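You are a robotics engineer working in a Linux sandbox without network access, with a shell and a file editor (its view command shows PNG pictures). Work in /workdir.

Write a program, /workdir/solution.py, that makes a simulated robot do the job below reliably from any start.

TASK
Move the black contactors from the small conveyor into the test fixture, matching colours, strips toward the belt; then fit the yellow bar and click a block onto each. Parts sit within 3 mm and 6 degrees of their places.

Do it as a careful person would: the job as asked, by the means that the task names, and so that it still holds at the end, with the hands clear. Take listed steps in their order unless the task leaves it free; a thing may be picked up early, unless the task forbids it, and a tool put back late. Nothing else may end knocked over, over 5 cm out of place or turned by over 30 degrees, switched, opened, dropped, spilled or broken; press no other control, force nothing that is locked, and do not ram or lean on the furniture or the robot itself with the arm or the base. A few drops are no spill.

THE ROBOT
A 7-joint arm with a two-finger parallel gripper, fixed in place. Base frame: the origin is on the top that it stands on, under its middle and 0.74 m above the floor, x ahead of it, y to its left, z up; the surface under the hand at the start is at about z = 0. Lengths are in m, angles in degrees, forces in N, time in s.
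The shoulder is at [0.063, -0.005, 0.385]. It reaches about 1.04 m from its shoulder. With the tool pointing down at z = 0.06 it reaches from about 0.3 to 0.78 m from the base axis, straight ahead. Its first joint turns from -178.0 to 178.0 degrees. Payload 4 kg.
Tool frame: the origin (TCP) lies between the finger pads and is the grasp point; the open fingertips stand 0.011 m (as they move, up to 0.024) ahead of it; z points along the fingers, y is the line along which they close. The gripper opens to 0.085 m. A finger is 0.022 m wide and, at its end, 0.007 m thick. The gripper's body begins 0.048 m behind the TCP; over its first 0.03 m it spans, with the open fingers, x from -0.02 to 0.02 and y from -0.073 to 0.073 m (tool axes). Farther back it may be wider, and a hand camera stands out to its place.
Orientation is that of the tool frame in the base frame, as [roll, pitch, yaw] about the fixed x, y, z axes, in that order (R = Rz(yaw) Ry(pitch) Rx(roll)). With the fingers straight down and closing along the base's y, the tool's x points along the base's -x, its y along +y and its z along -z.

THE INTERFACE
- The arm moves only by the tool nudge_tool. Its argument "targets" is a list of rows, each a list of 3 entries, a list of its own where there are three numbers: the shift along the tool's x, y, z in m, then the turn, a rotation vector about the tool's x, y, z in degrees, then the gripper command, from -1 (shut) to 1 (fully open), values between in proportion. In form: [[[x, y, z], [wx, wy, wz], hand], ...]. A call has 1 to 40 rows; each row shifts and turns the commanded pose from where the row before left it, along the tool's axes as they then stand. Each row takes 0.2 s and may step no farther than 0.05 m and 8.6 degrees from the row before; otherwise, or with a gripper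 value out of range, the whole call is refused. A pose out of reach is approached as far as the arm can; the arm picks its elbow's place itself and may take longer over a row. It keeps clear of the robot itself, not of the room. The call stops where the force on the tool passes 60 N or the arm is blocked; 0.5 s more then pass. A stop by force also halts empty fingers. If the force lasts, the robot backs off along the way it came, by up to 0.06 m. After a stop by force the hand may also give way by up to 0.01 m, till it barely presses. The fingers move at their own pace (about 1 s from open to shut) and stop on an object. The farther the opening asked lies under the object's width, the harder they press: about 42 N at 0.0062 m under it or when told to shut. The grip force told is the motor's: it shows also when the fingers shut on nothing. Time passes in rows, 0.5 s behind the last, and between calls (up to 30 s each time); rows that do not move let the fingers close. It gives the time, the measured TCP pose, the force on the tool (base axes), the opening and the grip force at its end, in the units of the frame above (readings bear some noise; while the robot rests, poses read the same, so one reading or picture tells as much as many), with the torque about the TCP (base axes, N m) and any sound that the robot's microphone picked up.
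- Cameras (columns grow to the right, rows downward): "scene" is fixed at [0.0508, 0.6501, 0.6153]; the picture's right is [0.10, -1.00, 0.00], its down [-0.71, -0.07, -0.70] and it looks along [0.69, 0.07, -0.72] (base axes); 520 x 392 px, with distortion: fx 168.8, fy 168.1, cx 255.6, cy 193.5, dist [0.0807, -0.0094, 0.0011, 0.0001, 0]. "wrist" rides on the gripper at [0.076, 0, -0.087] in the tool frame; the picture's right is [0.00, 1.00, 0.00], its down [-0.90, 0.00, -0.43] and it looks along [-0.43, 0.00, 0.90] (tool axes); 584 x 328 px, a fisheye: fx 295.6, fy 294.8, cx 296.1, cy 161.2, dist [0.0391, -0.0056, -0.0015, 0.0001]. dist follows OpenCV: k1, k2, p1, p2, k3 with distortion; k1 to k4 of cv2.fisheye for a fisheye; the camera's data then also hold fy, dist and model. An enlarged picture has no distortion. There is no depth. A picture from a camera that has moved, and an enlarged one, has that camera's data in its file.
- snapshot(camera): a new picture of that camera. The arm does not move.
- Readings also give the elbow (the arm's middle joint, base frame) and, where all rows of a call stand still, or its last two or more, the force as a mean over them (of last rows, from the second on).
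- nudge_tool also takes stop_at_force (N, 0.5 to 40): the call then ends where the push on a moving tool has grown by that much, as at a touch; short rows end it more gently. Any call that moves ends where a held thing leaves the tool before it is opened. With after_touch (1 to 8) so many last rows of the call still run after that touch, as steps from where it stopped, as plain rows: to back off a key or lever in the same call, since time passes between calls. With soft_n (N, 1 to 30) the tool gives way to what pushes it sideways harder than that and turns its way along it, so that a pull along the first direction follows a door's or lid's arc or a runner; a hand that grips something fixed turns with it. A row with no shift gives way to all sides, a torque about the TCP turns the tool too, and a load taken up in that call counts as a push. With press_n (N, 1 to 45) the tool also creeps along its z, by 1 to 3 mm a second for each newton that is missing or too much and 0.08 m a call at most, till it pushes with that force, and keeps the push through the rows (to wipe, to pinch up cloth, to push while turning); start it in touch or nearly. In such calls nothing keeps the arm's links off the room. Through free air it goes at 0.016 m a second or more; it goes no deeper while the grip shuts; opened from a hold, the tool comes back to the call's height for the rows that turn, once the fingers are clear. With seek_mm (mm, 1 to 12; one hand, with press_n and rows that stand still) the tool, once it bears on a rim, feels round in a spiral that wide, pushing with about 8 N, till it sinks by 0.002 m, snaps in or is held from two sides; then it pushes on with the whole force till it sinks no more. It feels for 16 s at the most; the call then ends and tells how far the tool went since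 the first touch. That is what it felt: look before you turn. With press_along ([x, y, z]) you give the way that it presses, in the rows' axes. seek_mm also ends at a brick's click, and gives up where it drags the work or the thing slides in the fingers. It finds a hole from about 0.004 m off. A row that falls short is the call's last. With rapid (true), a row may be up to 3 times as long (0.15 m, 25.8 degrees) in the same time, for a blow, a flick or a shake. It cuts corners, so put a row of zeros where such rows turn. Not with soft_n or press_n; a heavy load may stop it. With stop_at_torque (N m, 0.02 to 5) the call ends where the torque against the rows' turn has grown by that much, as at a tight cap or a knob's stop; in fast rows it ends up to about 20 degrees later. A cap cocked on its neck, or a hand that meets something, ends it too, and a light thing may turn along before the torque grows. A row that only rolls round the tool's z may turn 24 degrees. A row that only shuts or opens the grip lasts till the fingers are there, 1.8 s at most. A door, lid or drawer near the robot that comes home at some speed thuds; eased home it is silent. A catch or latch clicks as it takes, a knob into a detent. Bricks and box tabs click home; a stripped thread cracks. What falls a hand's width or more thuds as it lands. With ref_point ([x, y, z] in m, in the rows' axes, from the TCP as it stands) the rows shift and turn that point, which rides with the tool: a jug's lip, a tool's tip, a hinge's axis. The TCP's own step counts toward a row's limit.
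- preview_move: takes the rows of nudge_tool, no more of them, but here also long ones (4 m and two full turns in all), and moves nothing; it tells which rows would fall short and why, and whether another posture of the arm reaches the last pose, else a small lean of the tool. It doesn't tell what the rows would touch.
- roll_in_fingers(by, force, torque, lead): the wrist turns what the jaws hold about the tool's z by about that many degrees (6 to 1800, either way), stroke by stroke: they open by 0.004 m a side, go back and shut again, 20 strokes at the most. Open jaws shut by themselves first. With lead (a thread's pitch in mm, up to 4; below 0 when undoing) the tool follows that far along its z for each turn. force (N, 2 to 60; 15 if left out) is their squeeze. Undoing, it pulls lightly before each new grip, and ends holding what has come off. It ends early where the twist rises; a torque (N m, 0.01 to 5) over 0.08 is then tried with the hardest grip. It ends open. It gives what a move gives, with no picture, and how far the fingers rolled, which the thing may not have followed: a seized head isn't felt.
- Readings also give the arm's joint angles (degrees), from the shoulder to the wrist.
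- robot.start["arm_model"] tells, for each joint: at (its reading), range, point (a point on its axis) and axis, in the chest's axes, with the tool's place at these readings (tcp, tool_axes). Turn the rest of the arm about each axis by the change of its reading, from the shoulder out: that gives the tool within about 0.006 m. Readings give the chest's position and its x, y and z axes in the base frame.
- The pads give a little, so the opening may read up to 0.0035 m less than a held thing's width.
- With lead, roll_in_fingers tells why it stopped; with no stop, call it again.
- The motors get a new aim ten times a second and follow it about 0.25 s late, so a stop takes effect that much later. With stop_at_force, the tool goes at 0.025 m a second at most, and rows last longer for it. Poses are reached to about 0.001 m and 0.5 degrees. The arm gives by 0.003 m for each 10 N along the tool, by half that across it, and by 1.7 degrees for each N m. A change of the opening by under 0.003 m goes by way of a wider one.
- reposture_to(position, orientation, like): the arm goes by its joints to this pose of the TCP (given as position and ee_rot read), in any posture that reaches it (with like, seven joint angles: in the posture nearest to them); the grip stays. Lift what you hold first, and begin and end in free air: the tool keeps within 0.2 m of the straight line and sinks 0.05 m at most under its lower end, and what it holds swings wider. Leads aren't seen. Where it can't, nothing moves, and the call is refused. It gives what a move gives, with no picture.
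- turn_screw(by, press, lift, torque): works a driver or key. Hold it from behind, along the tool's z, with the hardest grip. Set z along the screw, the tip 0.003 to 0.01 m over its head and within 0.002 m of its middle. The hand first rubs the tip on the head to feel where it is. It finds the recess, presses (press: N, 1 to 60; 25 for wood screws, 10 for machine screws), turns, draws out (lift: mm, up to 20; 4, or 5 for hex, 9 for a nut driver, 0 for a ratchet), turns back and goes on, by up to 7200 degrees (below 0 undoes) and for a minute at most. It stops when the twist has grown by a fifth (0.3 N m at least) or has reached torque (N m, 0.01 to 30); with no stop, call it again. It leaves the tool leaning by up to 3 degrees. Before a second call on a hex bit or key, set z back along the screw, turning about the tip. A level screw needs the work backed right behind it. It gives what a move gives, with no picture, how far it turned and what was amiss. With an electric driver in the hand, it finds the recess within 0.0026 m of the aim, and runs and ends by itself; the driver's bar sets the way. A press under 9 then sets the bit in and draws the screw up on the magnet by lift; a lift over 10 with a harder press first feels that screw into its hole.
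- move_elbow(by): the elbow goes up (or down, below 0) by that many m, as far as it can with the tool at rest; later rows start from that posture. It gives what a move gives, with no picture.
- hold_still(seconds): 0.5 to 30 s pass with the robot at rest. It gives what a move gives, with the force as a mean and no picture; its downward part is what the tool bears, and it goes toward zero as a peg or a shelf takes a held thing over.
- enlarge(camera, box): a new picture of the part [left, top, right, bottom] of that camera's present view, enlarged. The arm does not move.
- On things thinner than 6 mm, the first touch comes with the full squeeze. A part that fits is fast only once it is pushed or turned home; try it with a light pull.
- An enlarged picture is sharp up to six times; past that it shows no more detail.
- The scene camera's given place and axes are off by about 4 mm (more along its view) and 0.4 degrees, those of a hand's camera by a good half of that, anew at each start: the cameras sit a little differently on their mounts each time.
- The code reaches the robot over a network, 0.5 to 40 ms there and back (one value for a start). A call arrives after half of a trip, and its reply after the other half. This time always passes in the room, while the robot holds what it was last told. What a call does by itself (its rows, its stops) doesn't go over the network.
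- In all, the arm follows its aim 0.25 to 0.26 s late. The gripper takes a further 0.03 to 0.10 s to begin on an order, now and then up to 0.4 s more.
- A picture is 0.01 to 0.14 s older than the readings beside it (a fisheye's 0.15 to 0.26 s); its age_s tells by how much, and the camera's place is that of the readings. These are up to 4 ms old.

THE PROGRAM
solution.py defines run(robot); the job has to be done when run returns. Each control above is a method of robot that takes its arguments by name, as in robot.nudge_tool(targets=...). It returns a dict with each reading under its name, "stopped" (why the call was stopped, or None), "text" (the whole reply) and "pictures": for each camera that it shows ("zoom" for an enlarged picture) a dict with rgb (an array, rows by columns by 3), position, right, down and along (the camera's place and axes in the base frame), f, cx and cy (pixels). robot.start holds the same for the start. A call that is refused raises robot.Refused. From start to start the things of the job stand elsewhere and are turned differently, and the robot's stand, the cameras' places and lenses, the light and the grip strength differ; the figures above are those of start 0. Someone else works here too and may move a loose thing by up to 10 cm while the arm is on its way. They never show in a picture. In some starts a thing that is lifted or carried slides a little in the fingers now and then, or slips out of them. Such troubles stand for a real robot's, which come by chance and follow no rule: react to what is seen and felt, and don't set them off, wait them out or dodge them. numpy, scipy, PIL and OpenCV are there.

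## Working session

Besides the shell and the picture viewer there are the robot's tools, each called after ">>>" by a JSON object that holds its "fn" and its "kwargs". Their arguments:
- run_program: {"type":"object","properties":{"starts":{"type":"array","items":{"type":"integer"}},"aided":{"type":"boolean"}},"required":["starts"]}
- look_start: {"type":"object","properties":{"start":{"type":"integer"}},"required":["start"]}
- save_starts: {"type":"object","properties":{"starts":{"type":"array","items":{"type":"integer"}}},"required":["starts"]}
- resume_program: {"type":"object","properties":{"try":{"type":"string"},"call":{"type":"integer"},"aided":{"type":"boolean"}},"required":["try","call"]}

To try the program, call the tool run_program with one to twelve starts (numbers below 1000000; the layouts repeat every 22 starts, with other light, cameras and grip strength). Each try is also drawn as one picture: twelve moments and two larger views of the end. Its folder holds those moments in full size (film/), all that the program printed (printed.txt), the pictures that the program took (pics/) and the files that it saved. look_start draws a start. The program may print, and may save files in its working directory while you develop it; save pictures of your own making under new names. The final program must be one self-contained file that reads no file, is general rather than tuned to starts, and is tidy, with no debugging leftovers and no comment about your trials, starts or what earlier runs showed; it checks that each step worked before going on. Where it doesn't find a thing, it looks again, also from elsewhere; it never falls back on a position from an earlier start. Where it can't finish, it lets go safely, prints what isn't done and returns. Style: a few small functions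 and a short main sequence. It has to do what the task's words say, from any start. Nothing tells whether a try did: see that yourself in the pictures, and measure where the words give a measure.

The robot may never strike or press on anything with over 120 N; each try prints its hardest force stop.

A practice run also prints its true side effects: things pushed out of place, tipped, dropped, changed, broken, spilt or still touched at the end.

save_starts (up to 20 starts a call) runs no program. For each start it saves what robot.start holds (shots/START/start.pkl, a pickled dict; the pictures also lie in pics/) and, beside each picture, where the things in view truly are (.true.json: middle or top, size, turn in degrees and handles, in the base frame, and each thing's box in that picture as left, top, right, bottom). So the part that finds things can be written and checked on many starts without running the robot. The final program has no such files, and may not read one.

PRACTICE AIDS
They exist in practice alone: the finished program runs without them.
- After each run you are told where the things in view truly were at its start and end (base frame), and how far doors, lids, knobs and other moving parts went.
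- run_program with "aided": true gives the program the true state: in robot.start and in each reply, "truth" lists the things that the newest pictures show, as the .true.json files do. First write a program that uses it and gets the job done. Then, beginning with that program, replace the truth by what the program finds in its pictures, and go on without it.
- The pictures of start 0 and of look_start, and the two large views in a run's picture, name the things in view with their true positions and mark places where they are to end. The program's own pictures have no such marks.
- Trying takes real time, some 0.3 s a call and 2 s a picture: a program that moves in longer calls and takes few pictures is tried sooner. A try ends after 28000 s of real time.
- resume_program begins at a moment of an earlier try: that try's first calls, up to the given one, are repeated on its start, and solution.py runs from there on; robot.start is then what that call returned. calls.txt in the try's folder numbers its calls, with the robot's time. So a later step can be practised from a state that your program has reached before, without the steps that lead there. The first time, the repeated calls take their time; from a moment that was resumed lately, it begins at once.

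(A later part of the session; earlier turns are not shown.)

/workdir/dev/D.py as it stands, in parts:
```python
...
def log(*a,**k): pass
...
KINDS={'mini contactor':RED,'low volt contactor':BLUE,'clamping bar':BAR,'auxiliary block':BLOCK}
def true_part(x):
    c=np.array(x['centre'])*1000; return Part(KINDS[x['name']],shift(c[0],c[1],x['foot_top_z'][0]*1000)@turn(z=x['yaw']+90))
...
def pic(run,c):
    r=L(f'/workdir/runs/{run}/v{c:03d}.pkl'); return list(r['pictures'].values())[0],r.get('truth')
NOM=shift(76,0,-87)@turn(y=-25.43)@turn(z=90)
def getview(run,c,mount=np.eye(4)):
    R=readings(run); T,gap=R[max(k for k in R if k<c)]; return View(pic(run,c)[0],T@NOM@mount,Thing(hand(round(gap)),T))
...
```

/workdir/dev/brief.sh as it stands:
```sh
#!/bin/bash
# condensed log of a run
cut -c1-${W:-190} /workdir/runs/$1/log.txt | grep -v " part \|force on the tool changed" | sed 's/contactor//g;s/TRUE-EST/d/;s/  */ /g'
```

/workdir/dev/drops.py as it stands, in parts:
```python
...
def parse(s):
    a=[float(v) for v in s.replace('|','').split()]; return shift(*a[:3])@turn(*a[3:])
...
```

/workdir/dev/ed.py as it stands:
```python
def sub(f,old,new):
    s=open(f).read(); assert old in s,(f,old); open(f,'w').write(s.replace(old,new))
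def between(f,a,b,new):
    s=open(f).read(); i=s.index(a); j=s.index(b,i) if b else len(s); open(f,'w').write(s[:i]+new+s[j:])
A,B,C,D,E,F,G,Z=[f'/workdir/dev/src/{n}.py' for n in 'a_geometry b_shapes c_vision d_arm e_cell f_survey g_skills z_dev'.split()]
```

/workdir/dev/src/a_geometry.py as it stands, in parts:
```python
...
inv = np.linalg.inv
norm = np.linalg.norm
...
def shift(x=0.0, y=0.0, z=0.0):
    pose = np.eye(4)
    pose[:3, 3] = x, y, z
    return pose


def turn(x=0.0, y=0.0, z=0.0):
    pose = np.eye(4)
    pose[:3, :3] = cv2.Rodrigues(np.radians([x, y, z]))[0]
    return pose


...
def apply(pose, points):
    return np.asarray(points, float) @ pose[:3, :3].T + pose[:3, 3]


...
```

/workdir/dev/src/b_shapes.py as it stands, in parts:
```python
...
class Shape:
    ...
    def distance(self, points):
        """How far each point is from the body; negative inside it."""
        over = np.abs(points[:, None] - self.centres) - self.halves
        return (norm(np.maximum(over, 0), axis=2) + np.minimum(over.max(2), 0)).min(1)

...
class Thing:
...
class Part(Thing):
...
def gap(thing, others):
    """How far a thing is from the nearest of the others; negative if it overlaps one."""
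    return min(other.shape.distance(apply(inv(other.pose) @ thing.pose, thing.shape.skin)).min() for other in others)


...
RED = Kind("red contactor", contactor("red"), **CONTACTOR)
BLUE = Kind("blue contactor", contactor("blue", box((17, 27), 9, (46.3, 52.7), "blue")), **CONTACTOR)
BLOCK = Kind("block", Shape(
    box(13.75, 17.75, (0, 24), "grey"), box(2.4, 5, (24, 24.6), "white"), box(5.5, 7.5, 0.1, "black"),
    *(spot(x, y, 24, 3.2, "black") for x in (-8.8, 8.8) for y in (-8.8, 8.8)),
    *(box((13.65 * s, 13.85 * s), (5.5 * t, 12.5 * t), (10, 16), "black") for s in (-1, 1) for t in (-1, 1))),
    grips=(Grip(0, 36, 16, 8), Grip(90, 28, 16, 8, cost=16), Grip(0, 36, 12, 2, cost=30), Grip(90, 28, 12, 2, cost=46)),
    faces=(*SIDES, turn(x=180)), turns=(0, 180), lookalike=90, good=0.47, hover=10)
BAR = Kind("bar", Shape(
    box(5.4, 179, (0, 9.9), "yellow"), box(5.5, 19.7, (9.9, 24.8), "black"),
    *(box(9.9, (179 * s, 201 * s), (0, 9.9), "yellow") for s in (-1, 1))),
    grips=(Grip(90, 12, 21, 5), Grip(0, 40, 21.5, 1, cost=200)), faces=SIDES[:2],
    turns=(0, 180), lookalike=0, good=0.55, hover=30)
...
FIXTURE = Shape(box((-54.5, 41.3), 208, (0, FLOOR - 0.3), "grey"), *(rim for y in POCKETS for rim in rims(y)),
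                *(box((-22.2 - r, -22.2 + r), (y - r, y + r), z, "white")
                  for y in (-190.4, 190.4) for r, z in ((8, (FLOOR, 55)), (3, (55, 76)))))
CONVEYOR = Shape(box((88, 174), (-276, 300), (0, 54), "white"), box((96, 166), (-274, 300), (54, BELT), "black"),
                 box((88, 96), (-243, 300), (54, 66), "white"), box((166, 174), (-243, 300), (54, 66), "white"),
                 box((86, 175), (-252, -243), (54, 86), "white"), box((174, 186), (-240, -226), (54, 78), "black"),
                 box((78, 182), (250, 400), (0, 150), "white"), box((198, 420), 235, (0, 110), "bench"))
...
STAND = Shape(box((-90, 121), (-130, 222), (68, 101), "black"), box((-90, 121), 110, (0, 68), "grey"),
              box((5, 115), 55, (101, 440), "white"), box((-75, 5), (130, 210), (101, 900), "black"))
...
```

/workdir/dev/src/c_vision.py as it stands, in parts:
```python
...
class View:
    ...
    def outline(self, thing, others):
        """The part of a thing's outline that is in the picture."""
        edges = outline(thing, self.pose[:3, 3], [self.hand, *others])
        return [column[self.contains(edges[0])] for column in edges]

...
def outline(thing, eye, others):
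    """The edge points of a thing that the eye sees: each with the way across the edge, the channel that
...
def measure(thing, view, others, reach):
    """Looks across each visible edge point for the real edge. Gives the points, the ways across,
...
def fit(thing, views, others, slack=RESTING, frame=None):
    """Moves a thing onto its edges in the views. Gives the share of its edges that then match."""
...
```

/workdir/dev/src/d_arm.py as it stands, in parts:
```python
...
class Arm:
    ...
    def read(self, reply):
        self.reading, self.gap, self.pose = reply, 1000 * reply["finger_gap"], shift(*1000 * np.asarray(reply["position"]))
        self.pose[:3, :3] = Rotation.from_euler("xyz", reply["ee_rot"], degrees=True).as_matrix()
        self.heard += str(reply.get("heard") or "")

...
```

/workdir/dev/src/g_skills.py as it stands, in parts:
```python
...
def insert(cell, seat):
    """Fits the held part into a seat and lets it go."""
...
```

```bash
cd /workdir; for n in 4 13; do W=150 dev/brief.sh 020_start$n | head -50 | grep -v "hover\|gripped\|placed"; echo; done
```

```text
c1 t14 row 0.73 <292.6 537.8 0.0 | 0.0 0.0 0.0> 
c3 t27 fixture 0.70 <292.4 536.3 -0.0 | -0.0 0.0 0.1> 
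c13 t60 fixture <290.1 538.2 -0.0 | 0.0 0.0 0.0> <79.5 0.5 -87.9 | -20.2 -20.0 88.6> ['blue ', 'red ', 'red ', 'blue contac
c15 t68 window [0.68, 0.59, 0.44, 0.39, 0.35, 0.24, 0.19, 0.16] 
c16 t72 refine red 0.68 <419.9 423.2 60.0 | -0.0 0.0 -1.3> [o001] d [ 0.1 -0.2 0.5] dyaw 0.3 tilt 0/0.0
c17 t76 refine blue 0.71 <419.9 341.2 60.0 | 0.0 -0.0 0.9> [o002] d [ 0.1 -0.2 0.5] dyaw 0.1 tilt 0/0.0
c19 t84 window [0.69, 0.64, 0.39, 0.37, 0.35, 0.29, 0.18, 0.18] 
c20 t89 refine red 0.74 <421.3 584.0 60.0 | -0.0 0.0 -0.9> [o003] d [-0.3 -0. 0.5] dyaw -0.1 tilt 0/0.0
c21 t93 refine blue 0.73 <419.9 505.2 60.0 | -0.0 -0.0 -178.8> [o004] d [ 0.1 -0.2 0.5] dyaw -0.2 tilt 0/0.0
c22 t96 refine red 0.57 <420.0 505.4 60.0 | -0.0 -0.0 -179.7> [o005] d [ 0. -0.4 0.5] dyaw 0.7 tilt 0/0.0
c24 t111 window [0.77, 0.45, 0.43, 0.32] 
c25 t121 refine bar 0.81 <188.8 621.0 -0.0 | 0.0 -0.0 0.1> [o006] d [-0.8 -0. 0.6] dyaw -0.1 tilt 0/0.0
c26 t128 refine bar 0.59 <188.8 612.7 -0.0 | 0.0 -0.0 0.2> [o007] d [-0.8 8.3 0.6] dyaw -0.2 tilt 0/0.0
c27 t136 refine bar 0.61 <188.7 627.9 -0.0 | 0.0 -0.0 0.2> [o008] d [-0.7 -6.9 0.6] dyaw -0.2 tilt 0/0.0
c28 t142 refine bar 0.36 <189.0 570.5 -0.0 | -0.0 -0.0 0.1> [o009] d [-1. 50.5 0.6] dyaw -0.1 tilt 0/0.0
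c30 t149 window [0.55, 0.53, 0.14, 0.11] 
c31 t154 refine block 0.58 <206.5 231.6 0.0 | 0.0 -0.0 28.2> [o010] d [ 0.5 -0.6 -0.3] dyaw -0.2 tilt 0/0.0
c32 t160 refine block 0.57 <173.0 351.2 0.0 | -0.0 0.0 -138.9> [o011] d [ 0. -0.2 -0.3] dyaw -0.1 tilt 0/0.0
c34 t167 window [0.7, 0.2, 0.09, 0.08] 
c35 t171 refine block 0.77 <225.8 163.2 0.0 | 0.0 0.0 -19.3> [o012] d [ 0.2 -0.2 -0.3] dyaw -0.7 tilt 0/0.0
c37 t177 window [0.68, 0.23, 0.13, 0.1] 
c38 t180 refine block 0.73 <276.2 268.4 0.0 | 0.0 0.0 64.1> [o013] d [-0.2 -0.4 -0.3] dyaw -0.1 tilt 0/0.0
c40 t186 window [0.22, 0.22, 0.18, 0.14] 
c42 t192 window [0.19, 0.16, 0.06, 0.04] 
c44 t198 window [0.61, 0.17, 0.15, 0.12] 
c45 t201 refine block 0.71 <475.6 222.8 0.0 | 0.0 0.0 -31.9> [o014] d [-0.6 -0.8 -0.3] dyaw -0.1 tilt 0/0.0
c45 t202 plan blue 0.02 58 70 0.00 47.41 0.02 20.74 <-0.0 70.0 10.0 | 0.0 -0.0 -0.0> 
c47 t210 refine blue 0.68 <419.9 340.9 60.0 | -0.0 -0.0 0.7> [o015] d [0.1 0.1 0.5] dyaw 0.3 tilt 0/0.0
c53 t229 in hand blue 0.75 <-1.0 -0.2 0.2 | -0.1 -0.4 0.1> [o016] d [0.3 0.6 0.3] dyaw 0.3 tilt 0/0.3
c59 t242 refine blue 0.79 <289.2 608.4 10.0 | 0.0 0.0 -0.0> [o017] d [-0.2 0.6 0.5] dyaw 0.0 tilt 0/0.0
c59 t242 plan red 10.02 58 70 0.00 39.11 0.02 23.17 <-0.0 0.0 10.0 | 0.0 -0.0 -0.0> 
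c61 t250 refine red 0.72 <419.7 423.0 60.0 | -0.0 0.0 -1.7> [o018] d [ 0.3 -0. 0.5] dyaw 0.7 tilt 0/0.0
c67 t265 in hand red 0.77 <0.0 -0.1 0.2 | -0.0 -0.4 -0.0> [o019] d [ 0.1 -0.1 0.3] dyaw 0.8 tilt 0/0.4
c73 t276 refine red 0.76 <289.9 537.7 10.0 | 0.0 0.0 0.3> [o020] d [0.1 0.3 0.5] dyaw 0.7 tilt 0/0.0
c73 t300 plan red 11.19 58 70 5.00 32.10 5.02 19.49 <-0.0 140.0 10.0 | 0.0 -0.0 -0.0> 
c75 t314 refine red 0.77 <421.2 583.9 60.0 | -0.0 0.0 -1.0> [o021] d [-0.2 0.1 0.5] dyaw 0.0 tilt 0/0.0
c81 t327 in hand red 0.81 <-0.3 -0.1 -0.3 | -0.0 -1.1 0.1> [o022] d [ 0.4 0.2 -0.1] dyaw 0.1 tilt 0/1.2
c87 t338 refine red 0.81 <289.5 678.2 10.0 | 0.0 0.0 -0.1> [o023] d [-0.5 -0.2 0.5] dyaw 0.1 tilt 0/0.0
c90 t381 refine block 0.75 <226.2 163.2 0.0 | 0.0 0.0 -19.8> [o024] d [-0.2 -0.2 -0.3] dyaw -0.2 tilt 0/0.0
c93 t389 refine block 0.70 <206.8 231.3 0.0 | 0.0 -0.0 28.2> [o025] d [ 0.2 -0.3 -0.3] dyaw -0.2 tilt 0/0.0
c96 t396 refine block 0.70 <276.1 268.1 0.0 | 0.0 0.0 64.7> [o026] d [-0.1 -0.1 -0.3] dyaw -0.7 tilt 0/0.0

c1 t12 row 0.64 <282.7 469.6 0.0 | 0.0 0.0 0.0> 
c3 t26 fixture 0.63 <285.7 538.6 0.0 | 0.0 0.0 0.1> 
c13 t59 fixture <290.1 538.2 0.0 | -0.0 0.0 0.1> <71.6 -1.2 -84.8 | -20.2 -19.7 88.4> ['blue ', 'red ', 'red ', 'blue conta
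c15 t68 window [0.71, 0.59, 0.38, 0.3, 0.2, 0.17, 0.16, 0.16] 
c16 t73 refine red 0.74 <419.2 412.9 60.0 | -0.0 0.0 9.3> [o001] d [-0.2 0.1 0.5] dyaw -0.3 tilt 0/0.0
c17 t78 refine blue 0.74 <419.8 341.3 60.0 | -0.0 -0.0 0.8> [o002] d [ 0.2 -0.3 0.5] dyaw 0.2 tilt 0/0.0
c19 t90 window [0.74, 0.6, 0.4, 0.38, 0.37, 0.24, 0.21, 0.15] 
c20 t95 refine red 0.80 <422.4 589.7 60.0 | -0.0 -0.0 2.4> [o003] d [-0.4 0.3 0.5] dyaw 0.6 tilt 0/0.0
c21 t98 refine blue 0.76 <417.4 523.2 60.0 | -0.0 -0.0 176.1> [o004] d [-0.4 -0.2 0.5] dyaw -0.1 tilt 0/0.0
c22 t104 refine red 0.72 <417.4 523.3 60.0 | -0.0 0.0 175.9> [o005] d [-0.4 -0.3 0.5] dyaw 0.1 tilt 0/0.0
c24 t119 window [0.87, 0.52, 0.49, 0.33] 
c25 t132 refine bar 0.85 <160.1 586.9 -0.0 | -0.0 -0.0 -2.4> [o006] d [-0.1 0.1 0.6] dyaw 0.4 tilt 0/0.0
c26 t139 refine bar 0.68 <160.4 595.9 0.0 | -0.0 0.0 -2.4> [o007] d [-0.4 -8.9 0.6] dyaw 0.4 tilt 0/0.0
c27 t144 refine bar 0.73 <159.6 577.4 0.0 | -0.0 0.0 -2.4> [o008] d [0.4 9.6 0.6] dyaw 0.4 tilt 0/0.0
c28 t156 refine bar 0.31 <163.8 636.9 0.0 | -0.0 0.0 -3.1> [o009] d [ -3.8 -49.9 0.6] dyaw 1.1 tilt 0/0.0
c30 t166 window [0.51, 0.28, 0.13, 0.11] 
c31 t170 refine block 0.59 <163.6 281.0 0.0 | 0.0 0.0 -18.3> [o010] d [-0.6 -0. -0.3] dyaw -0.7 tilt 0/0.0
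c32 t174 refine block 0.60 <192.7 348.9 0.0 | -0.0 -0.0 106.7> [o011] d [ 0.3 0.1 -0.3] dyaw -0.7 tilt 0/0.0
c34 t181 window [0.49, 0.15, 0.11, 0.0] 
c35 t184 refine block 0.59 <146.0 202.8 0.0 | 0.0 -0.0 28.7> [o012] d [-0. -0.8 -0.3] dyaw 0.3 tilt 0/0.0
c37 t191 window [0.63, 0.19, 0.15, 0.11] 
c38 t196 refine block 0.71 <284.5 266.2 0.0 | 0.0 0.0 -35.3> [o013] d [-0.5 -0.2 -0.3] dyaw -0.7 tilt 0/0.0
c40 t201 window [0.16, 0.1, 0.09, 0.07] 
c42 t209 window [0.46, 0.15, 0.09, 0.0] 
c43 t213 refine block 0.55 <402.2 242.5 0.0 | 0.0 -0.0 -22.2> [o014] d [-0.2 -0.5 -0.3] dyaw 0.2 tilt 0/0.0
c43 t215 plan blue 0.01 58 70 0.00 47.34 0.01 20.79 <0.0 70.0 10.0 | -0.0 0.0 -0.0> 
c45 t220 refine blue 0.71 <419.7 341.0 60.0 | -0.0 -0.0 0.8> [o015] d [ 0.3 -0. 0.5] dyaw 0.2 tilt 0/0.0
c51 t237 in hand blue 0.77 <-0.4 -0.3 0.1 | -0.0 0.2 -0.0> [o016] d [-0. 0.6 1.2] dyaw -0.2 tilt 0/0.4
c55 t249 ! nudge_tool stopped in row 3: it sank and bears again, or is held from two sides; None [0.2903, 0.6086, 0.0501] 0.06 [-1.1, -1.2, 0.8] 
c55 t249 down <0.2 -0.9 0.1 | -0.6 -0.3 -0.2> [-1.1, -1.2, 0.8] 57.50 stopped in row 3: it sank and bears again, or is h 
c58 t255 refine blue 0.76 <290.2 608.4 10.0 | -0.0 0.0 -0.1> [o017] d [-0.2 0.6 0.5] dyaw 0.1 tilt 0/0.0
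c58 t256 plan red 10.01 58 70 0.00 50.29 0.01 23.23 <-0.0 0.0 10.0 | -0.0 0.0 -0.0> 
c60 t263 refine red 0.69 <419.4 412.6 60.0 | -0.0 0.0 9.0> [o018] d [-0.4 0.4 0.5] dyaw 0.0 tilt 0/0.0
c66 t278 in hand red 0.78 <-0.6 -0.2 -0.1 | -0.0 -0.3 0.0> [o019] d [-0.4 0.1 1. ] dyaw 0.2 tilt 0/0.2
c70 t286 ! nudge_tool stopped in row 3: it sank and bears again, or is held from two sides; None [0.2894, 0.5379, 0.0495] 0.06 [0.5, -0.8, 1.0] 
c70 t286 down <-0.7 -0.5 0.0 | -0.4 -0.3 -0.6> [0.5, -0.8, 1.0] 57.70 stopped in row 3: it sank and bears again, or is h 
c73 t292 refine red 0.77 <289.5 538.2 10.0 | -0.0 0.0 -0.8> [o020] d [ 0.5 -0.2 0.5] dyaw 0.8 tilt 0/0.0
c73 t307 plan red 24.33 58 70 5.00 35.34 5.00 19.54 <-0.0 140.0 10.0 | -0.0 0.0 -0.0> 
c75 t317 refine red 0.75 <422.2 589.2 60.0 | -0.0 -0.0 2.6> [o021] d [-0.2 0.8 0.5] dyaw 0.4 tilt 0/0.0
c81 t331 in hand red 0.79 <0.4 -0.3 -0.3 | -0.0 -0.8 0.1> [o022] d [0.7 0.1 0.6] dyaw -0.1 tilt 1/1.0
c87 t344 refine red 0.74 <290.3 677.7 10.0 | -0.0 0.0 -0.0> [o023] d [-0.3 0.3 0.5] dyaw 0.0 tilt 0/0.0
```

```bash
cd /workdir && for n in 1 9 17; do W=170 dev/brief.sh 020_start$n | grep -A22 TROUBLE | grep -v "hover\|placed\|in hand"; echo; done
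```

```text
c195 t791 TROUBLE the fingers did not get hold of a block <266.5 128.7 89.4 | -173.8 34.7 15.3> 
c198 t797 refine block 0.00 <251.1 142.7 0.0 | 0.0 -0.0 -28.6> [o050] d [ 11.9 -71.7 -0.3] dyaw 3.6 tilt 0/0.0
c201 t802 refine block 0.70 <352.8 113.8 0.0 | 0.0 -0.0 -45.5> [o051] d [ 0.2 0.2 -0.3] dyaw -0.5 tilt 0/0.0
c207 t883 sighting 230 block 0.52 <267.4 70.0 0.2 | -17.1 -0.7 155.2> 53.33 [o052] d [-1.9 0.6 -0.2] dyaw -0.7 tilt 0/12.3
c207 t883 sighting 230 block 0.51 <263.6 71.1 -0.3 | -3.7 -1.8 156.1> 55.64 [o053] d [0. 0.1 0.1] dyaw -1.1 tilt 0/3.0
c207 t883 sighting 230 block 0.51 <263.3 71.0 -0.4 | 1.1 -2.0 -24.0> 55.91 [o054] d [0.2 0.1 0.2] dyaw -1.0 tilt 0/2.2
c213 t949 sighting 90 block 0.63 <262.8 70.6 -0.3 | -0.5 0.1 155.5> 56.54 [o055] d [0.3 0.3 0. ] dyaw -0.5 tilt 0/0.3
c213 t949 sighting 90 block 0.63 <262.8 70.7 -0.3 | -0.1 -0.4 -24.5> 56.52 [o056] d [0.3 0.3 0. ] dyaw -0.5 tilt 0/0.4
c213 t949 sighting 90 block 0.62 <262.9 70.6 -0.2 | 0.0 -0.7 -24.5> 56.44 [o057] d [ 0.2 0.3 -0. ] dyaw -0.5 tilt 0/0.7
c213 t950 plan block 49.28 36 48 14.65 -32.05 14.99 104.49 <0.0 140.0 67.0 | 0.0 -0.0 -0.0> 
c215 t967 refine block 0.74 <262.7 71.0 -0.3 | -0.5 0.1 155.4> [o058] d [0.4 0. 0. ] dyaw -0.4 tilt 0/0.3
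c218 t970 gripped 36.10 <0.7 -1.7 -0.7 | -0.3 -0.2 -0.1> 
c226 t988 plan block 0.02 36 48 0.00 -66.74 0.02 -66.29 <0.0 70.0 67.0 | 0.0 -0.0 -0.0> 
c228 t994 refine block 0.76 <353.2 113.5 0.0 | 0.0 -0.0 -45.6> [o060] d [-0.2 0.5 -0.3] dyaw -0.4 tilt 0/0.0
c231 t997 gripped 36.00 <0.5 -0.4 -1.1 | -0.1 -0.0 -0.0> 
c238 t1015 ! nudge_tool stopped in row 3: it sank and bears again, or is held from two sides; snap [0.6367, 0.2243, 0.0996] 0.04 [-0.5, -0.6, 0.0] 
c238 t1015 down <-0.3 0.6 -0.5 | -0.3 0.3 0.4> [-0.5, -0.6, 0.0] snap 36.00 stopped in row 3: it sank and bears again, or is h 
c240 t1017 plan block 7.95 36 48 0.00 43.70 0.02 -63.38 <0.0 -0.0 67.0 | 0.0 -0.0 -0.0> 
c242 t1022 refine block 0.77 <380.3 33.4 0.0 | -0.0 -0.0 49.3> [o062] d [-0.3 -0.4 -0.3] dyaw -0.3 tilt 0/0.0

c181 t740 TROUBLE the fingers did not get hold of a block <307.9 273.6 90.0 | -177.5 18.0 0.2> 
c184 t745 refine block 0.66 <308.9 274.2 -0.1 | 0.4 -2.3 168.3> [o053] d [ 0.1 0.1 -0.1] dyaw 0.6 tilt 0/1.6
c187 t750 refine block 0.63 <241.1 265.6 0.0 | -0.0 -0.0 60.2> [o054] d [-0.1 0.4 -0.3] dyaw -0.2 tilt 0/0.0
c190 t755 refine block 0.68 <354.8 225.8 0.0 | 0.0 0.0 11.9> [o055] d [ 0.2 0.2 -0.3] dyaw 0.1 tilt 0/0.0
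c193 t760 refine block 0.65 <345.8 300.8 0.0 | 0.0 -0.0 29.2> [o056] d [ 0.2 0.2 -0.3] dyaw 0.8 tilt 0/0.0
c193 t761 plan block 41.57 36 48 1.56 -58.38 0.00 110.78 <-0.0 70.0 67.0 | -0.0 0.0 0.0> 
c195 t765 refine block 0.65 <308.8 274.3 -0.1 | 0.4 -2.3 168.2> [o057] d [ 0.2 0.1 -0.1] dyaw 0.8 tilt 0/1.6
c198 t768 gripped 36.50 <0.9 0.7 -0.2 | 0.1 -0.1 -0.3> 
c206 t787 plan block 15.00 36 48 0.00 -60.88 0.00 -63.76 <-0.0 -70.0 67.0 | -0.0 0.0 0.0> 
c208 t793 refine block 0.69 <156.6 278.8 0.0 | 0.0 -0.0 10.9> [o059] d [ 0.4 0.2 -0.3] dyaw 0.1 tilt 0/0.0
c211 t797 gripped 36.10 <-0.3 -1.1 0.3 | 0.1 -0.0 -0.2> 
c219 t813 plan block 20.00 36 48 0.00 4.49 0.00 -59.90 <0.0 -140.0 67.0 | -0.0 0.0 0.0> 
c221 t818 refine block 0.64 <240.9 265.6 0.0 | -0.0 -0.0 60.1> [o061] d [ 0.1 0.4 -0.3] dyaw -0.1 tilt 0/0.0
c224 t822 gripped 35.90 <0.3 -0.2 0.8 | 0.2 -0.1 -0.3> 
c232 t838 plan block 29.41 36 48 0.00 -25.57 0.00 -66.79 <0.0 0.0 67.0 | -0.0 0.0 0.0> 
c234 t843 refine block 0.76 <354.9 225.7 0.0 | 0.0 -0.0 11.9> [o063] d [ 0.1 0.3 -0.3] dyaw 0.1 tilt 0/0.0
c237 t846 gripped 36.20 <-1.6 0.5 -0.2 | 0.1 0.1 -0.1> 

c165 t639 TROUBLE a block is not where it was <158.2 220.6 85.1 | 173.6 11.3 -38.5> 
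c168 t647 refine block 0.00 <134.5 209.6 0.0 | 0.0 -0.0 95.2> [o040] d [73.5 10.4 -0.3] dyaw -87.2 tilt 0/0.0
c171 t655 refine block 0.72 <207.9 219.6 0.0 | 0.0 -0.0 8.7> [o041] d [ 0.1 0.4 -0.3] dyaw -0.7 tilt 0/0.0
c174 t661 refine block 0.69 <213.0 290.0 0.0 | 0.0 -0.0 -21.7> [o042] d [-0. 0. -0.3] dyaw -0.3 tilt 0/0.0
c180 t734 sighting 230 block 0.30 <204.5 226.5 40.8 | -129.7 116.0 -7.6> -7.78 [o043] d [ 1.9 -6.7 -16.7] dyaw -88.4 tilt 0/172.3
c180 t734 sighting 230 block 0.27 <217.0 288.9 23.4 | -27.5 -95.7 0.4> -7.64 [o044] d [ 7.6 -2.1 -9.4] dyaw 54.0 tilt 0/99.6
c180 t734 sighting 230 block 0.23 <212.9 283.0 34.7 | 64.0 -88.0 -71.9> -7.74 [o045] d [ 11.9 4.1 -20.9] dyaw 82.6 tilt 0/98.5
c186 t805 sighting 230 block 0.27 <202.6 209.7 56.8 | 6.5 -106.5 5.8> 15.99 [o046] d [ 17.1 11.8 -41.3] dyaw 2.9 tilt 0/106.7
c186 t805 sighting 230 block 0.11 <144.3 43.8 110.1 | 47.9 -86.4 -41.0> 0.44 [o047] d [ 72.9 -125.5 -93.9] dyaw 88.2 tilt 0/95.8
c186 t805 sighting 230 block 0.07 <93.4 194.3 108.9 | -62.1 65.3 75.4> -6.62 [o048] d [-39.4 7.6 -98.6] dyaw 76.3 tilt 0/81.9
c192 t876 sighting 90 block 0.26 <199.8 219.5 18.1 | 110.3 21.6 120.7> -6.71 [o049] d [-4. 0.3 -7.1] dyaw 84.6 tilt 0/85.0
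c192 t876 sighting 90 block 0.25 <198.7 219.5 29.9 | 4.3 82.8 8.7> -6.90 [o050] d [ -2.9 -0. -19.5] dyaw -43.7 tilt 0/82.8
c192 t876 sighting 90 block 0.22 <196.9 223.3 12.7 | -50.1 58.7 -67.7> -8.66 [o051] d [-0.5 -3.5 -4.6] dyaw -86.2 tilt 0/71.8
c198 t951 sighting 90 block 0.17 <142.6 69.3 101.6 | 0.4 -167.3 0.7> 2.85 [o052] d [ 65.1 -151.2 -74.7] dyaw -4.2 tilt 0/167.3
c198 t951 sighting 90 block 0.13 <156.4 39.3 113.1 | 5.2 -74.5 -6.6> 8.54 [o053] d [ 60.4 -121.3 -101.3] dyaw 23.4 tilt 0/74.7
c198 t951 sighting 90 block 0.11 <133.5 59.0 86.2 | 70.1 45.0 1.3> -4.56 [o054] d [ 64.8 -130.8 -72.7] dyaw -33.3 tilt 0/83.3
c205 t1058 sighting 230 block 0.37 <221.7 289.6 14.6 | -121.2 10.4 102.5> -5.86 [o055] d [ 2.7 -4. -1. ] dyaw -57.4 tilt 0/97.5
c205 t1058 sighting 230 block 0.34 <205.6 284.0 25.2 | 17.1 139.3 83.3> -7.25 [o056] d [ 3.1 -4.1 -7.7] dyaw -3.0 tilt 0/116.6
c205 t1058 sighting 230 block 0.29 <198.3 299.2 11.9 | 22.7 73.2 -8.5> -7.32 [o057] d [ 3.7 -4.7 -2.8] dyaw -42.7 tilt 0/76.6
c211 t1134 sighting 90 block 0.30 <210.5 289.3 5.5 | 0.3 -0.7 158.2> -5.59 [o058] d [ 2.5 0.8 -5.8] dyaw -0.2 tilt 0/0.6
c211 t1134 sighting 90 block 0.22 <222.5 294.4 24.4 | -101.3 -37.2 70.3> -7.24 [o059] d [ 1.9 -8.8 -10.6] dyaw -86.5 tilt 0/98.2
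c211 t1134 sighting 90 block 0.22 <222.4 299.2 26.3 | -87.8 -49.4 64.8> -9.19 [o060] d [ 2.2 -12.9 -13.6] dyaw 86.4 tilt 0/93.4
c217 t1240 sighting 230 block 0.30 <54.4 233.4 7.6 | 72.2 60.7 -59.5> 42.81 [o061] d [-0.9 -7.2 4.2] dyaw 11.0 tilt 0/88.7
```

```bash
cd /workdir && W=190 dev/brief.sh 020_start17 | sed -n '/^c217/,/^c275/p' | grep -v "hover\|placed\|in hand" | head -30; echo; W=190 dev/brief.sh 020_start9 | sed -n '/^c15[0-9]/,/^c181/p' | head -40; echo;  W=190 dev/brief.sh 020_start1 | grep -B3 -A16 "held thing" | head -40
```

```text
c217 t1240 sighting 230 block 0.30 <54.4 233.4 7.6 | 72.2 60.7 -59.5> 42.81 [o061] d [-0.9 -7.2 4.2] dyaw 11.0 tilt 0/88.7
c217 t1240 sighting 230 block 0.28 <50.0 217.3 21.0 | -8.1 98.2 0.4> 32.07 [o062] d [-8.1 -4.4 -7.2] dyaw -25.6 tilt 0/98.6
c217 t1240 sighting 230 block 0.25 <47.3 219.7 20.1 | -89.5 75.1 -58.0> 30.22 [o063] d [-4.8 -6.9 -4.2] dyaw 89.7 tilt 0/108.8
c224 t1321 sighting 90 block 0.61 <53.8 214.2 -0.7 | 0.3 1.0 -172.8> 44.55 [o064] d [ 0.3 -0.1 0.4] dyaw -0.2 tilt 0/0.7
c224 t1321 sighting 90 block 0.61 <53.6 214.2 -0.7 | 0.6 0.3 7.1> 44.55 [o065] d [ 0.3 -0. 0.4] dyaw -0.1 tilt 0/0.6
c224 t1321 sighting 90 block 0.61 <53.7 214.2 -0.7 | -0.1 1.0 -172.9> 44.60 [o066] d [ 0.3 -0.1 0.4] dyaw -0.1 tilt 0/0.7
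c224 t1322 plan block 183.19 28 34 39.38 2.61 40.04 -153.64 <-0.0 140.0 67.0 | 0.0 -0.0 -0.0> 
c226 t1341 refine block 0.72 <53.9 214.0 -0.7 | 0.3 1.0 -172.6> [o067] d [0.1 0.1 0.4] dyaw -0.4 tilt 0/0.7
c229 t1345 gripped 27.90 <1.0 0.2 0.2 | -0.3 0.1 0.2> 
c238 t1373 plan block 9.99 36 48 5.00 -43.13 4.99 108.46 <-0.0 70.0 67.0 | 0.0 -0.0 180.0> 
c240 t1379 refine block 0.74 <208.1 219.6 0.0 | 0.0 -0.0 8.6> [o069] d [-0.1 0.4 -0.3] dyaw -0.6 tilt 0/0.0
c243 t1383 gripped 36.30 <-0.2 0.0 0.2 | -0.2 -0.0 -0.2> 
c251 t1402 plan block 10.04 36 48 0.00 -18.59 0.04 -63.69 <-0.0 -70.0 67.0 | 0.0 -0.0 -0.0> 
c253 t1408 refine block 0.74 <306.2 175.8 0.0 | 0.0 -0.0 17.4> [o071] d [-0.2 0.2 -0.3] dyaw -0.4 tilt 0/0.0
c256 t1412 gripped 36.10 <0.4 -0.3 -0.6 | 0.2 -0.0 -0.1> 
c264 t1427 plan block 15.04 36 48 0.00 -83.91 0.04 -59.82 <-0.0 -140.0 67.0 | 0.0 -0.0 -0.0> 
c266 t1431 refine block 0.71 <213.2 289.7 0.0 | 0.0 -0.0 -21.9> [o073] d [-0.2 0.3 -0.3] dyaw -0.1 tilt 0/0.0
c269 t1435 gripped 36.00 <0.2 -0.0 -0.3 | -0.1 -0.2 -0.1> 
c277 t1458 plan block 177.78 28 34 20.00 -92.93 20.04 65.20 <40.0 -290.0 0.1 | 0.0 0.0 -180.0> 
c279 t1466 refine block 0.61 <354.3 279.5 0.0 | 0.0 -0.0 58.0> [o075] d [-0.3 0.5 -0.3] dyaw 0.0 tilt 0/0.0
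c282 t1470 gripped 28.00 <0.1 -0.0 0.9 | -0.1 -0.3 -0.3> 
c286 t1485 set down <-0.3 -0.1 0.3 | 0.0 0.4 -0.2> 
c291 t1493 refine block 0.70 <330.9 248.6 -0.1 | 0.0 -0.1 180.0> [o076] d [ 0.1 0.4 -0.2] dyaw 0.0 tilt 0/0.0
c291 t1493 plan block 16.84 36 48 0.04 -42.54 0.04 113.27 <-0.0 0.0 67.0 | 0.0 -0.0 -0.0> 
c293 t1498 refine block 0.73 <331.2 248.5 -0.1 | 0.0 -0.1 179.9> [o077] d [-0.2 0.5 -0.2] dyaw 0.1 tilt 0/0.0
c296 t1501 gripped 36.10 <0.1 -0.1 -0.6 | -0.1 0.4 -0.3> 
c305 t1520 end 

c152 t524 gripped 36.00 <0.9 -0.6 -0.0 | -0.0 -0.1 -0.1> 
c154 t529 ! nudge_tool stopped in row 12: the held thing left the tool; the commanded pose is thud [0.3098, 0.2804, 0.1187] 0.03 [0.5, 0.7, -0.6] 
c157 t537 refine block 0.63 <241.0 265.8 0.0 | -0.0 -0.0 60.2> [o043] d [-0. 0.2 -0.3] dyaw -0.2 tilt 0/0.0
c160 t545 refine block 0.69 <354.8 225.5 0.0 | 0.0 0.0 11.8> [o044] d [ 0.2 0.5 -0.3] dyaw 0.2 tilt 0/0.0
c163 t552 refine block 0.63 <345.0 300.2 0.0 | 0.0 -0.0 31.9> [o045] d [-0. -0.2 -0.3] dyaw 0.1 tilt 0/0.0
c169 t652 sighting 230 block 0.46 <307.9 273.2 -0.0 | 2.1 2.4 169.1> 8.99 [o046] d [ 0.8 0.4 -0.2] dyaw -0.1 tilt 0/2.2
c169 t652 sighting 230 block 0.44 <307.8 272.9 0.3 | -2.5 1.5 -10.8> 9.00 [o047] d [ 0.8 0.6 -0.5] dyaw -0.2 tilt 0/2.9
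c169 t652 sighting 230 block 0.41 <308.4 272.6 0.4 | -2.9 -0.1 -11.1> 9.10 [o048] d [ 0.6 0.8 -0.6] dyaw 0.1 tilt 0/2.9
c175 t717 sighting 90 block 0.59 <308.8 274.5 -0.1 | 0.4 -2.3 169.0> 8.41 [o049] d [ 0.2 -0.1 -0.1] dyaw 0.0 tilt 0/1.6
c175 t717 sighting 90 block 0.59 <308.8 274.5 -0.1 | 1.5 0.2 -11.0> 8.40 [o050] d [ 0.1 -0.1 -0.1] dyaw 0.0 tilt 0/1.6
c175 t717 sighting 90 block 0.59 <308.8 274.5 -0.1 | 1.5 0.3 -11.0> 8.43 [o051] d [ 0.2 -0.1 -0.1] dyaw 0.0 tilt 0/1.5
c175 t719 plan block 51.77 36 48 1.56 -57.78 0.00 110.78 <-0.0 70.0 67.0 | -0.0 0.0 0.0> 
c177 t736 refine block 0.65 <308.6 274.4 -0.1 | 0.4 -2.3 168.3> [o052] d [ 0.4 -0.1 -0.1] dyaw 0.7 tilt 0/1.6
c179 t738 gripped 48.00 <0.8 -1.2 -6.5 | -0.0 0.1 -0.1> 
c181 t740 TROUBLE the fingers did not get hold of a block <307.9 273.6 90.0 | -177.5 18.0 0.2> 

c113 t401 plan red 41.86 58 70 10.00 -150.01 9.98 27.33 <0.0 -70.0 10.0 | 0.0 -0.0 -0.0> 
c115 t410 refine red 0.83 <773.1 176.8 60.0 | -0.0 0.0 131.6> [o027] d [-0.1 -0.8 0.5] dyaw 0.4 tilt 0/0.0
c118 t414 gripped 57.40 <0.6 0.0 -0.9 | 0.3 -0.1 -0.2> 
c120 t420 ! nudge_tool stopped in row 12: the held thing left the tool; the commanded pose is None [0.6943, 0.1633, 0.1599] 0.05 [0.1, 0.4, 0.3] 
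c123 t428 refine blue 0.66 <634.0 224.7 10.0 | 0.0 -0.0 -45.0> [o028] d [0. 0.3 0.5] dyaw -0.0 tilt 0/0.0
c126 t436 refine red 0.71 <684.9 274.3 10.1 | 0.0 -0.0 -45.0> [o029] d [ 0.1 -0.3 0.4] dyaw 0.0 tilt 0/0.0
c129 t444 refine red 0.66 <584.6 175.1 10.0 | 0.0 -0.0 -44.9> [o030] d [ 0.4 -0.1 0.5] dyaw -0.1 tilt 0/0.0
c135 t545 sighting 230 red 0.74 <728.5 139.3 64.0 | -1.6 17.1 -172.8> -0.66 [o031] d [ 0.6 -0.4 1.1] dyaw -0.4 tilt 12/11.4
c135 t545 sighting 230 red 0.74 <728.5 139.3 64.0 | -1.7 17.1 -172.8> -0.64 [o032] d [ 0.6 -0.4 1.1] dyaw -0.4 tilt 12/11.3
c135 t545 sighting 230 red 0.74 <728.5 139.3 64.0 | -1.7 17.1 -172.8> -0.64 [o033] d [ 0.6 -0.4 1.1] dyaw -0.4 tilt 12/11.3
c141 t661 sighting 90 red 0.78 <728.2 139.4 64.4 | -2.4 17.3 -172.6> -0.53 [o034] d [ 0.6 -0.4 0.7] dyaw -0.7 tilt 12/11.5
c141 t661 sighting 90 red 0.78 <728.2 139.4 64.4 | -2.4 17.3 -172.6> -0.53 [o035] d [ 0.6 -0.4 0.7] dyaw -0.7 tilt 12/11.5
c141 t661 sighting 90 red 0.78 <728.2 139.4 64.4 | -2.4 17.3 -172.6> -0.54 [o036] d [ 0.6 -0.4 0.7] dyaw -0.7 tilt 12/11.5
c141 t662 plan red 15.26 58 70 1.76 -93.89 10.02 33.84 <0.0 -70.0 10.0 | 0.0 -0.0 -0.0> 
c144 t683 refine red 0.76 <728.2 139.6 64.4 | -2.4 17.3 -172.6> [o037] d [ 0.6 -0.7 0.7] dyaw -0.6 tilt 12/11.5
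c147 t687 gripped 57.80 <-0.8 -0.2 -1.5 | -0.1 -0.0 -0.1> 
c150 t697 in hand red 0.73 <0.2 -0.0 7.2 | -0.0 3.4 -0.0> [o038] d [-0.7 -0.6 0.5] dyaw 0.3 tilt 1/3.4
c151 t699 hover <-0.8 0.8 16.1 | 0.4 0.0 0.2> 
c156 t709 refine red 0.75 <535.7 125.3 10.0 | 0.0 -0.0 -45.2> [o039] d [ 0.3 -0.3 0.5] dyaw 0.2 tilt 0/0.0
c156 t709 placed <-0.2 -0.7 0.0 | -0.0 0.0 -0.2> 
```

```bash
cd /workdir && cat > /tmp/e5.py <<'E'
import sys; sys.path.insert(0,'/workdir/dev')
from ed import *
sub(B,'''    return min(other.shape.distance(apply(inv(other.pose) @ thing.pose, thing.shape.skin)).min() for other in others)''','''    points = apply(thing.pose, np.r_[thing.shape.skin, thing.shape.centres])
    return min(other.shape.distance(apply(inv(other.pose), points)).min() for other in others)''')
E
python3 /tmp/e5.py; cat > dev/t30.py <<'E'
from drops import *
KN={k.name:k for k in (RED,BLUE,BLOCK,BAR)}
def quals(th,view,others):
    P,A,O,St,E=measure(th,view,others,1); tol=max(0.8,1.2*norm(th.middle-view.pose[:3,3])/view.lens['f']); ok=St*(np.abs(O)<tol); w=np.where(E,1,.5)
    ch=view.outline(th,others)[2]; col=(ch>0)&E
    w2=np.where(col,2,w); w3=np.where(col,3,w)
    return np.sum(w*ok)/(w.sum()+30),np.sum(w2*ok)/(w2.sum()+30),np.sum(w3*ok)/(w3.sum()+30),(ok[col].sum()+1)/(col.sum()+2),col.sum()
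out={}
for run in sys.argv[1:]:
    L_=open(f'/workdir/runs/{run}/log.txt').read().split('\n')
    for l in L_:
        m=re.match(r'c\d+ t\d+ fixture <(.*?)> <(.*?)>',l)
        if m: fx,cam=parse(m[1]),parse(m[2]); mount=inv(NOM)@cam
        m=re.match(r'c(\d+) t\d+ +refine (.*?) (0\.\d+) <(.*?)>.*TRUE-EST \[(.*?)\] dyaw (\S+)',l)
        if m and 'contactor' in m[2]:
            c=int(m[1]); kind=KN[m[2]]; th=Part(kind,parse(m[4])); d=np.array(m[5].split(),float)
            view=getview(run,c,mount); T=pic(run,c)[1]
            others=[Thing(STAND,np.eye(4)),Thing(FIXTURE,fx),Thing(CONVEYOR,fx)]; me=None
            for x in T:
                if x['name'] in KINDS and norm(np.array(x['centre'])*1000-th.middle)>8:
                    p=true_part(x); p.pose=shift(*(np.array(x['centre'])*1000-p.middle))@p.pose; others.append(p)
                elif x['name'] in KINDS: me=x
            true=norm(d)<6 and abs(float(m[6]))<5 and KINDS[me['name']] is kind
            out.setdefault((kind.name[:4],true),[]).append(quals(th,view,others))
            if true:
                t2=Part(RED if kind is BLUE else BLUE,th.pose); fit(t2,[view],others); out.setdefault((kind.name[:4],'wrong'),[]).append(quals(t2,view,others))
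                th.pose=th.pose@turn(z=180); fit(th,[view],others); out.setdefault((kind.name[:4],'turned'),[]).append(quals(th,view,others))
for k,v in sorted(out.items(),key=str):
    v=np.array(v); print(k,len(v),'min',v.min(0),'med',np.median(v,0),'max',v.max(0))
E
export OMP_NUM_THREADS=1; time python3 dev/t30.py 020_start{1,2,4,9,13,17} 019_start{0,3}
```

```text
('blue', 'turned') 61 min [ 0.32  0.26  0.21  0.01 40.  ] med [ 0.44  0.37  0.33  0.03 56.  ] max [ 0.57  0.48  0.42  0.24 88.  ]
('blue', 'wrong') 61 min [ 0.42  0.33  0.28  0.02 39.  ] med [ 0.54  0.49  0.45  0.08 49.  ] max [ 0.7   0.61  0.55  0.5  81.  ]
('blue', True) 61 min [ 0.64  0.68  0.71  0.76 40.  ] med [ 0.73  0.77  0.8   0.95 56.  ] max [ 0.83  0.86  0.88  0.99 87.  ]
('blue', np.False_) 5 min [ 0.26  0.28  0.27  0.26 29.  ] med [ 0.34  0.42  0.47  0.92 55.  ] max [ 0.42  0.53  0.6   0.98 93.  ]
('red ', 'turned') 86 min [ 0.38  0.32  0.28  0.02 39.  ] med [ 0.47  0.4   0.36  0.05 48.  ] max [ 0.58  0.54  0.52  0.39 85.  ]
('red ', 'wrong') 86 min [ 0.45  0.35  0.29  0.01 47.  ] med [ 0.54  0.48  0.43  0.12 58.5 ] max [  0.66   0.6    0.55   0.61 107.  ]
('red ', True) 86 min [ 0.65  0.71  0.75  0.75 47.  ] med [ 0.75  0.79  0.82  0.98 51.  ] max [  0.84   0.87   0.89   0.99 105.  ]
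('red ', np.False_) 12 min [ 0.18  0.26  0.24  0.03 25.  ] med [ 0.47  0.47  0.47  0.13 43.5 ] max [ 0.6   0.54  0.58  0.97 81.  ]
real	1m15.745s
user	1m5.391s
sys	0m4.757s
```

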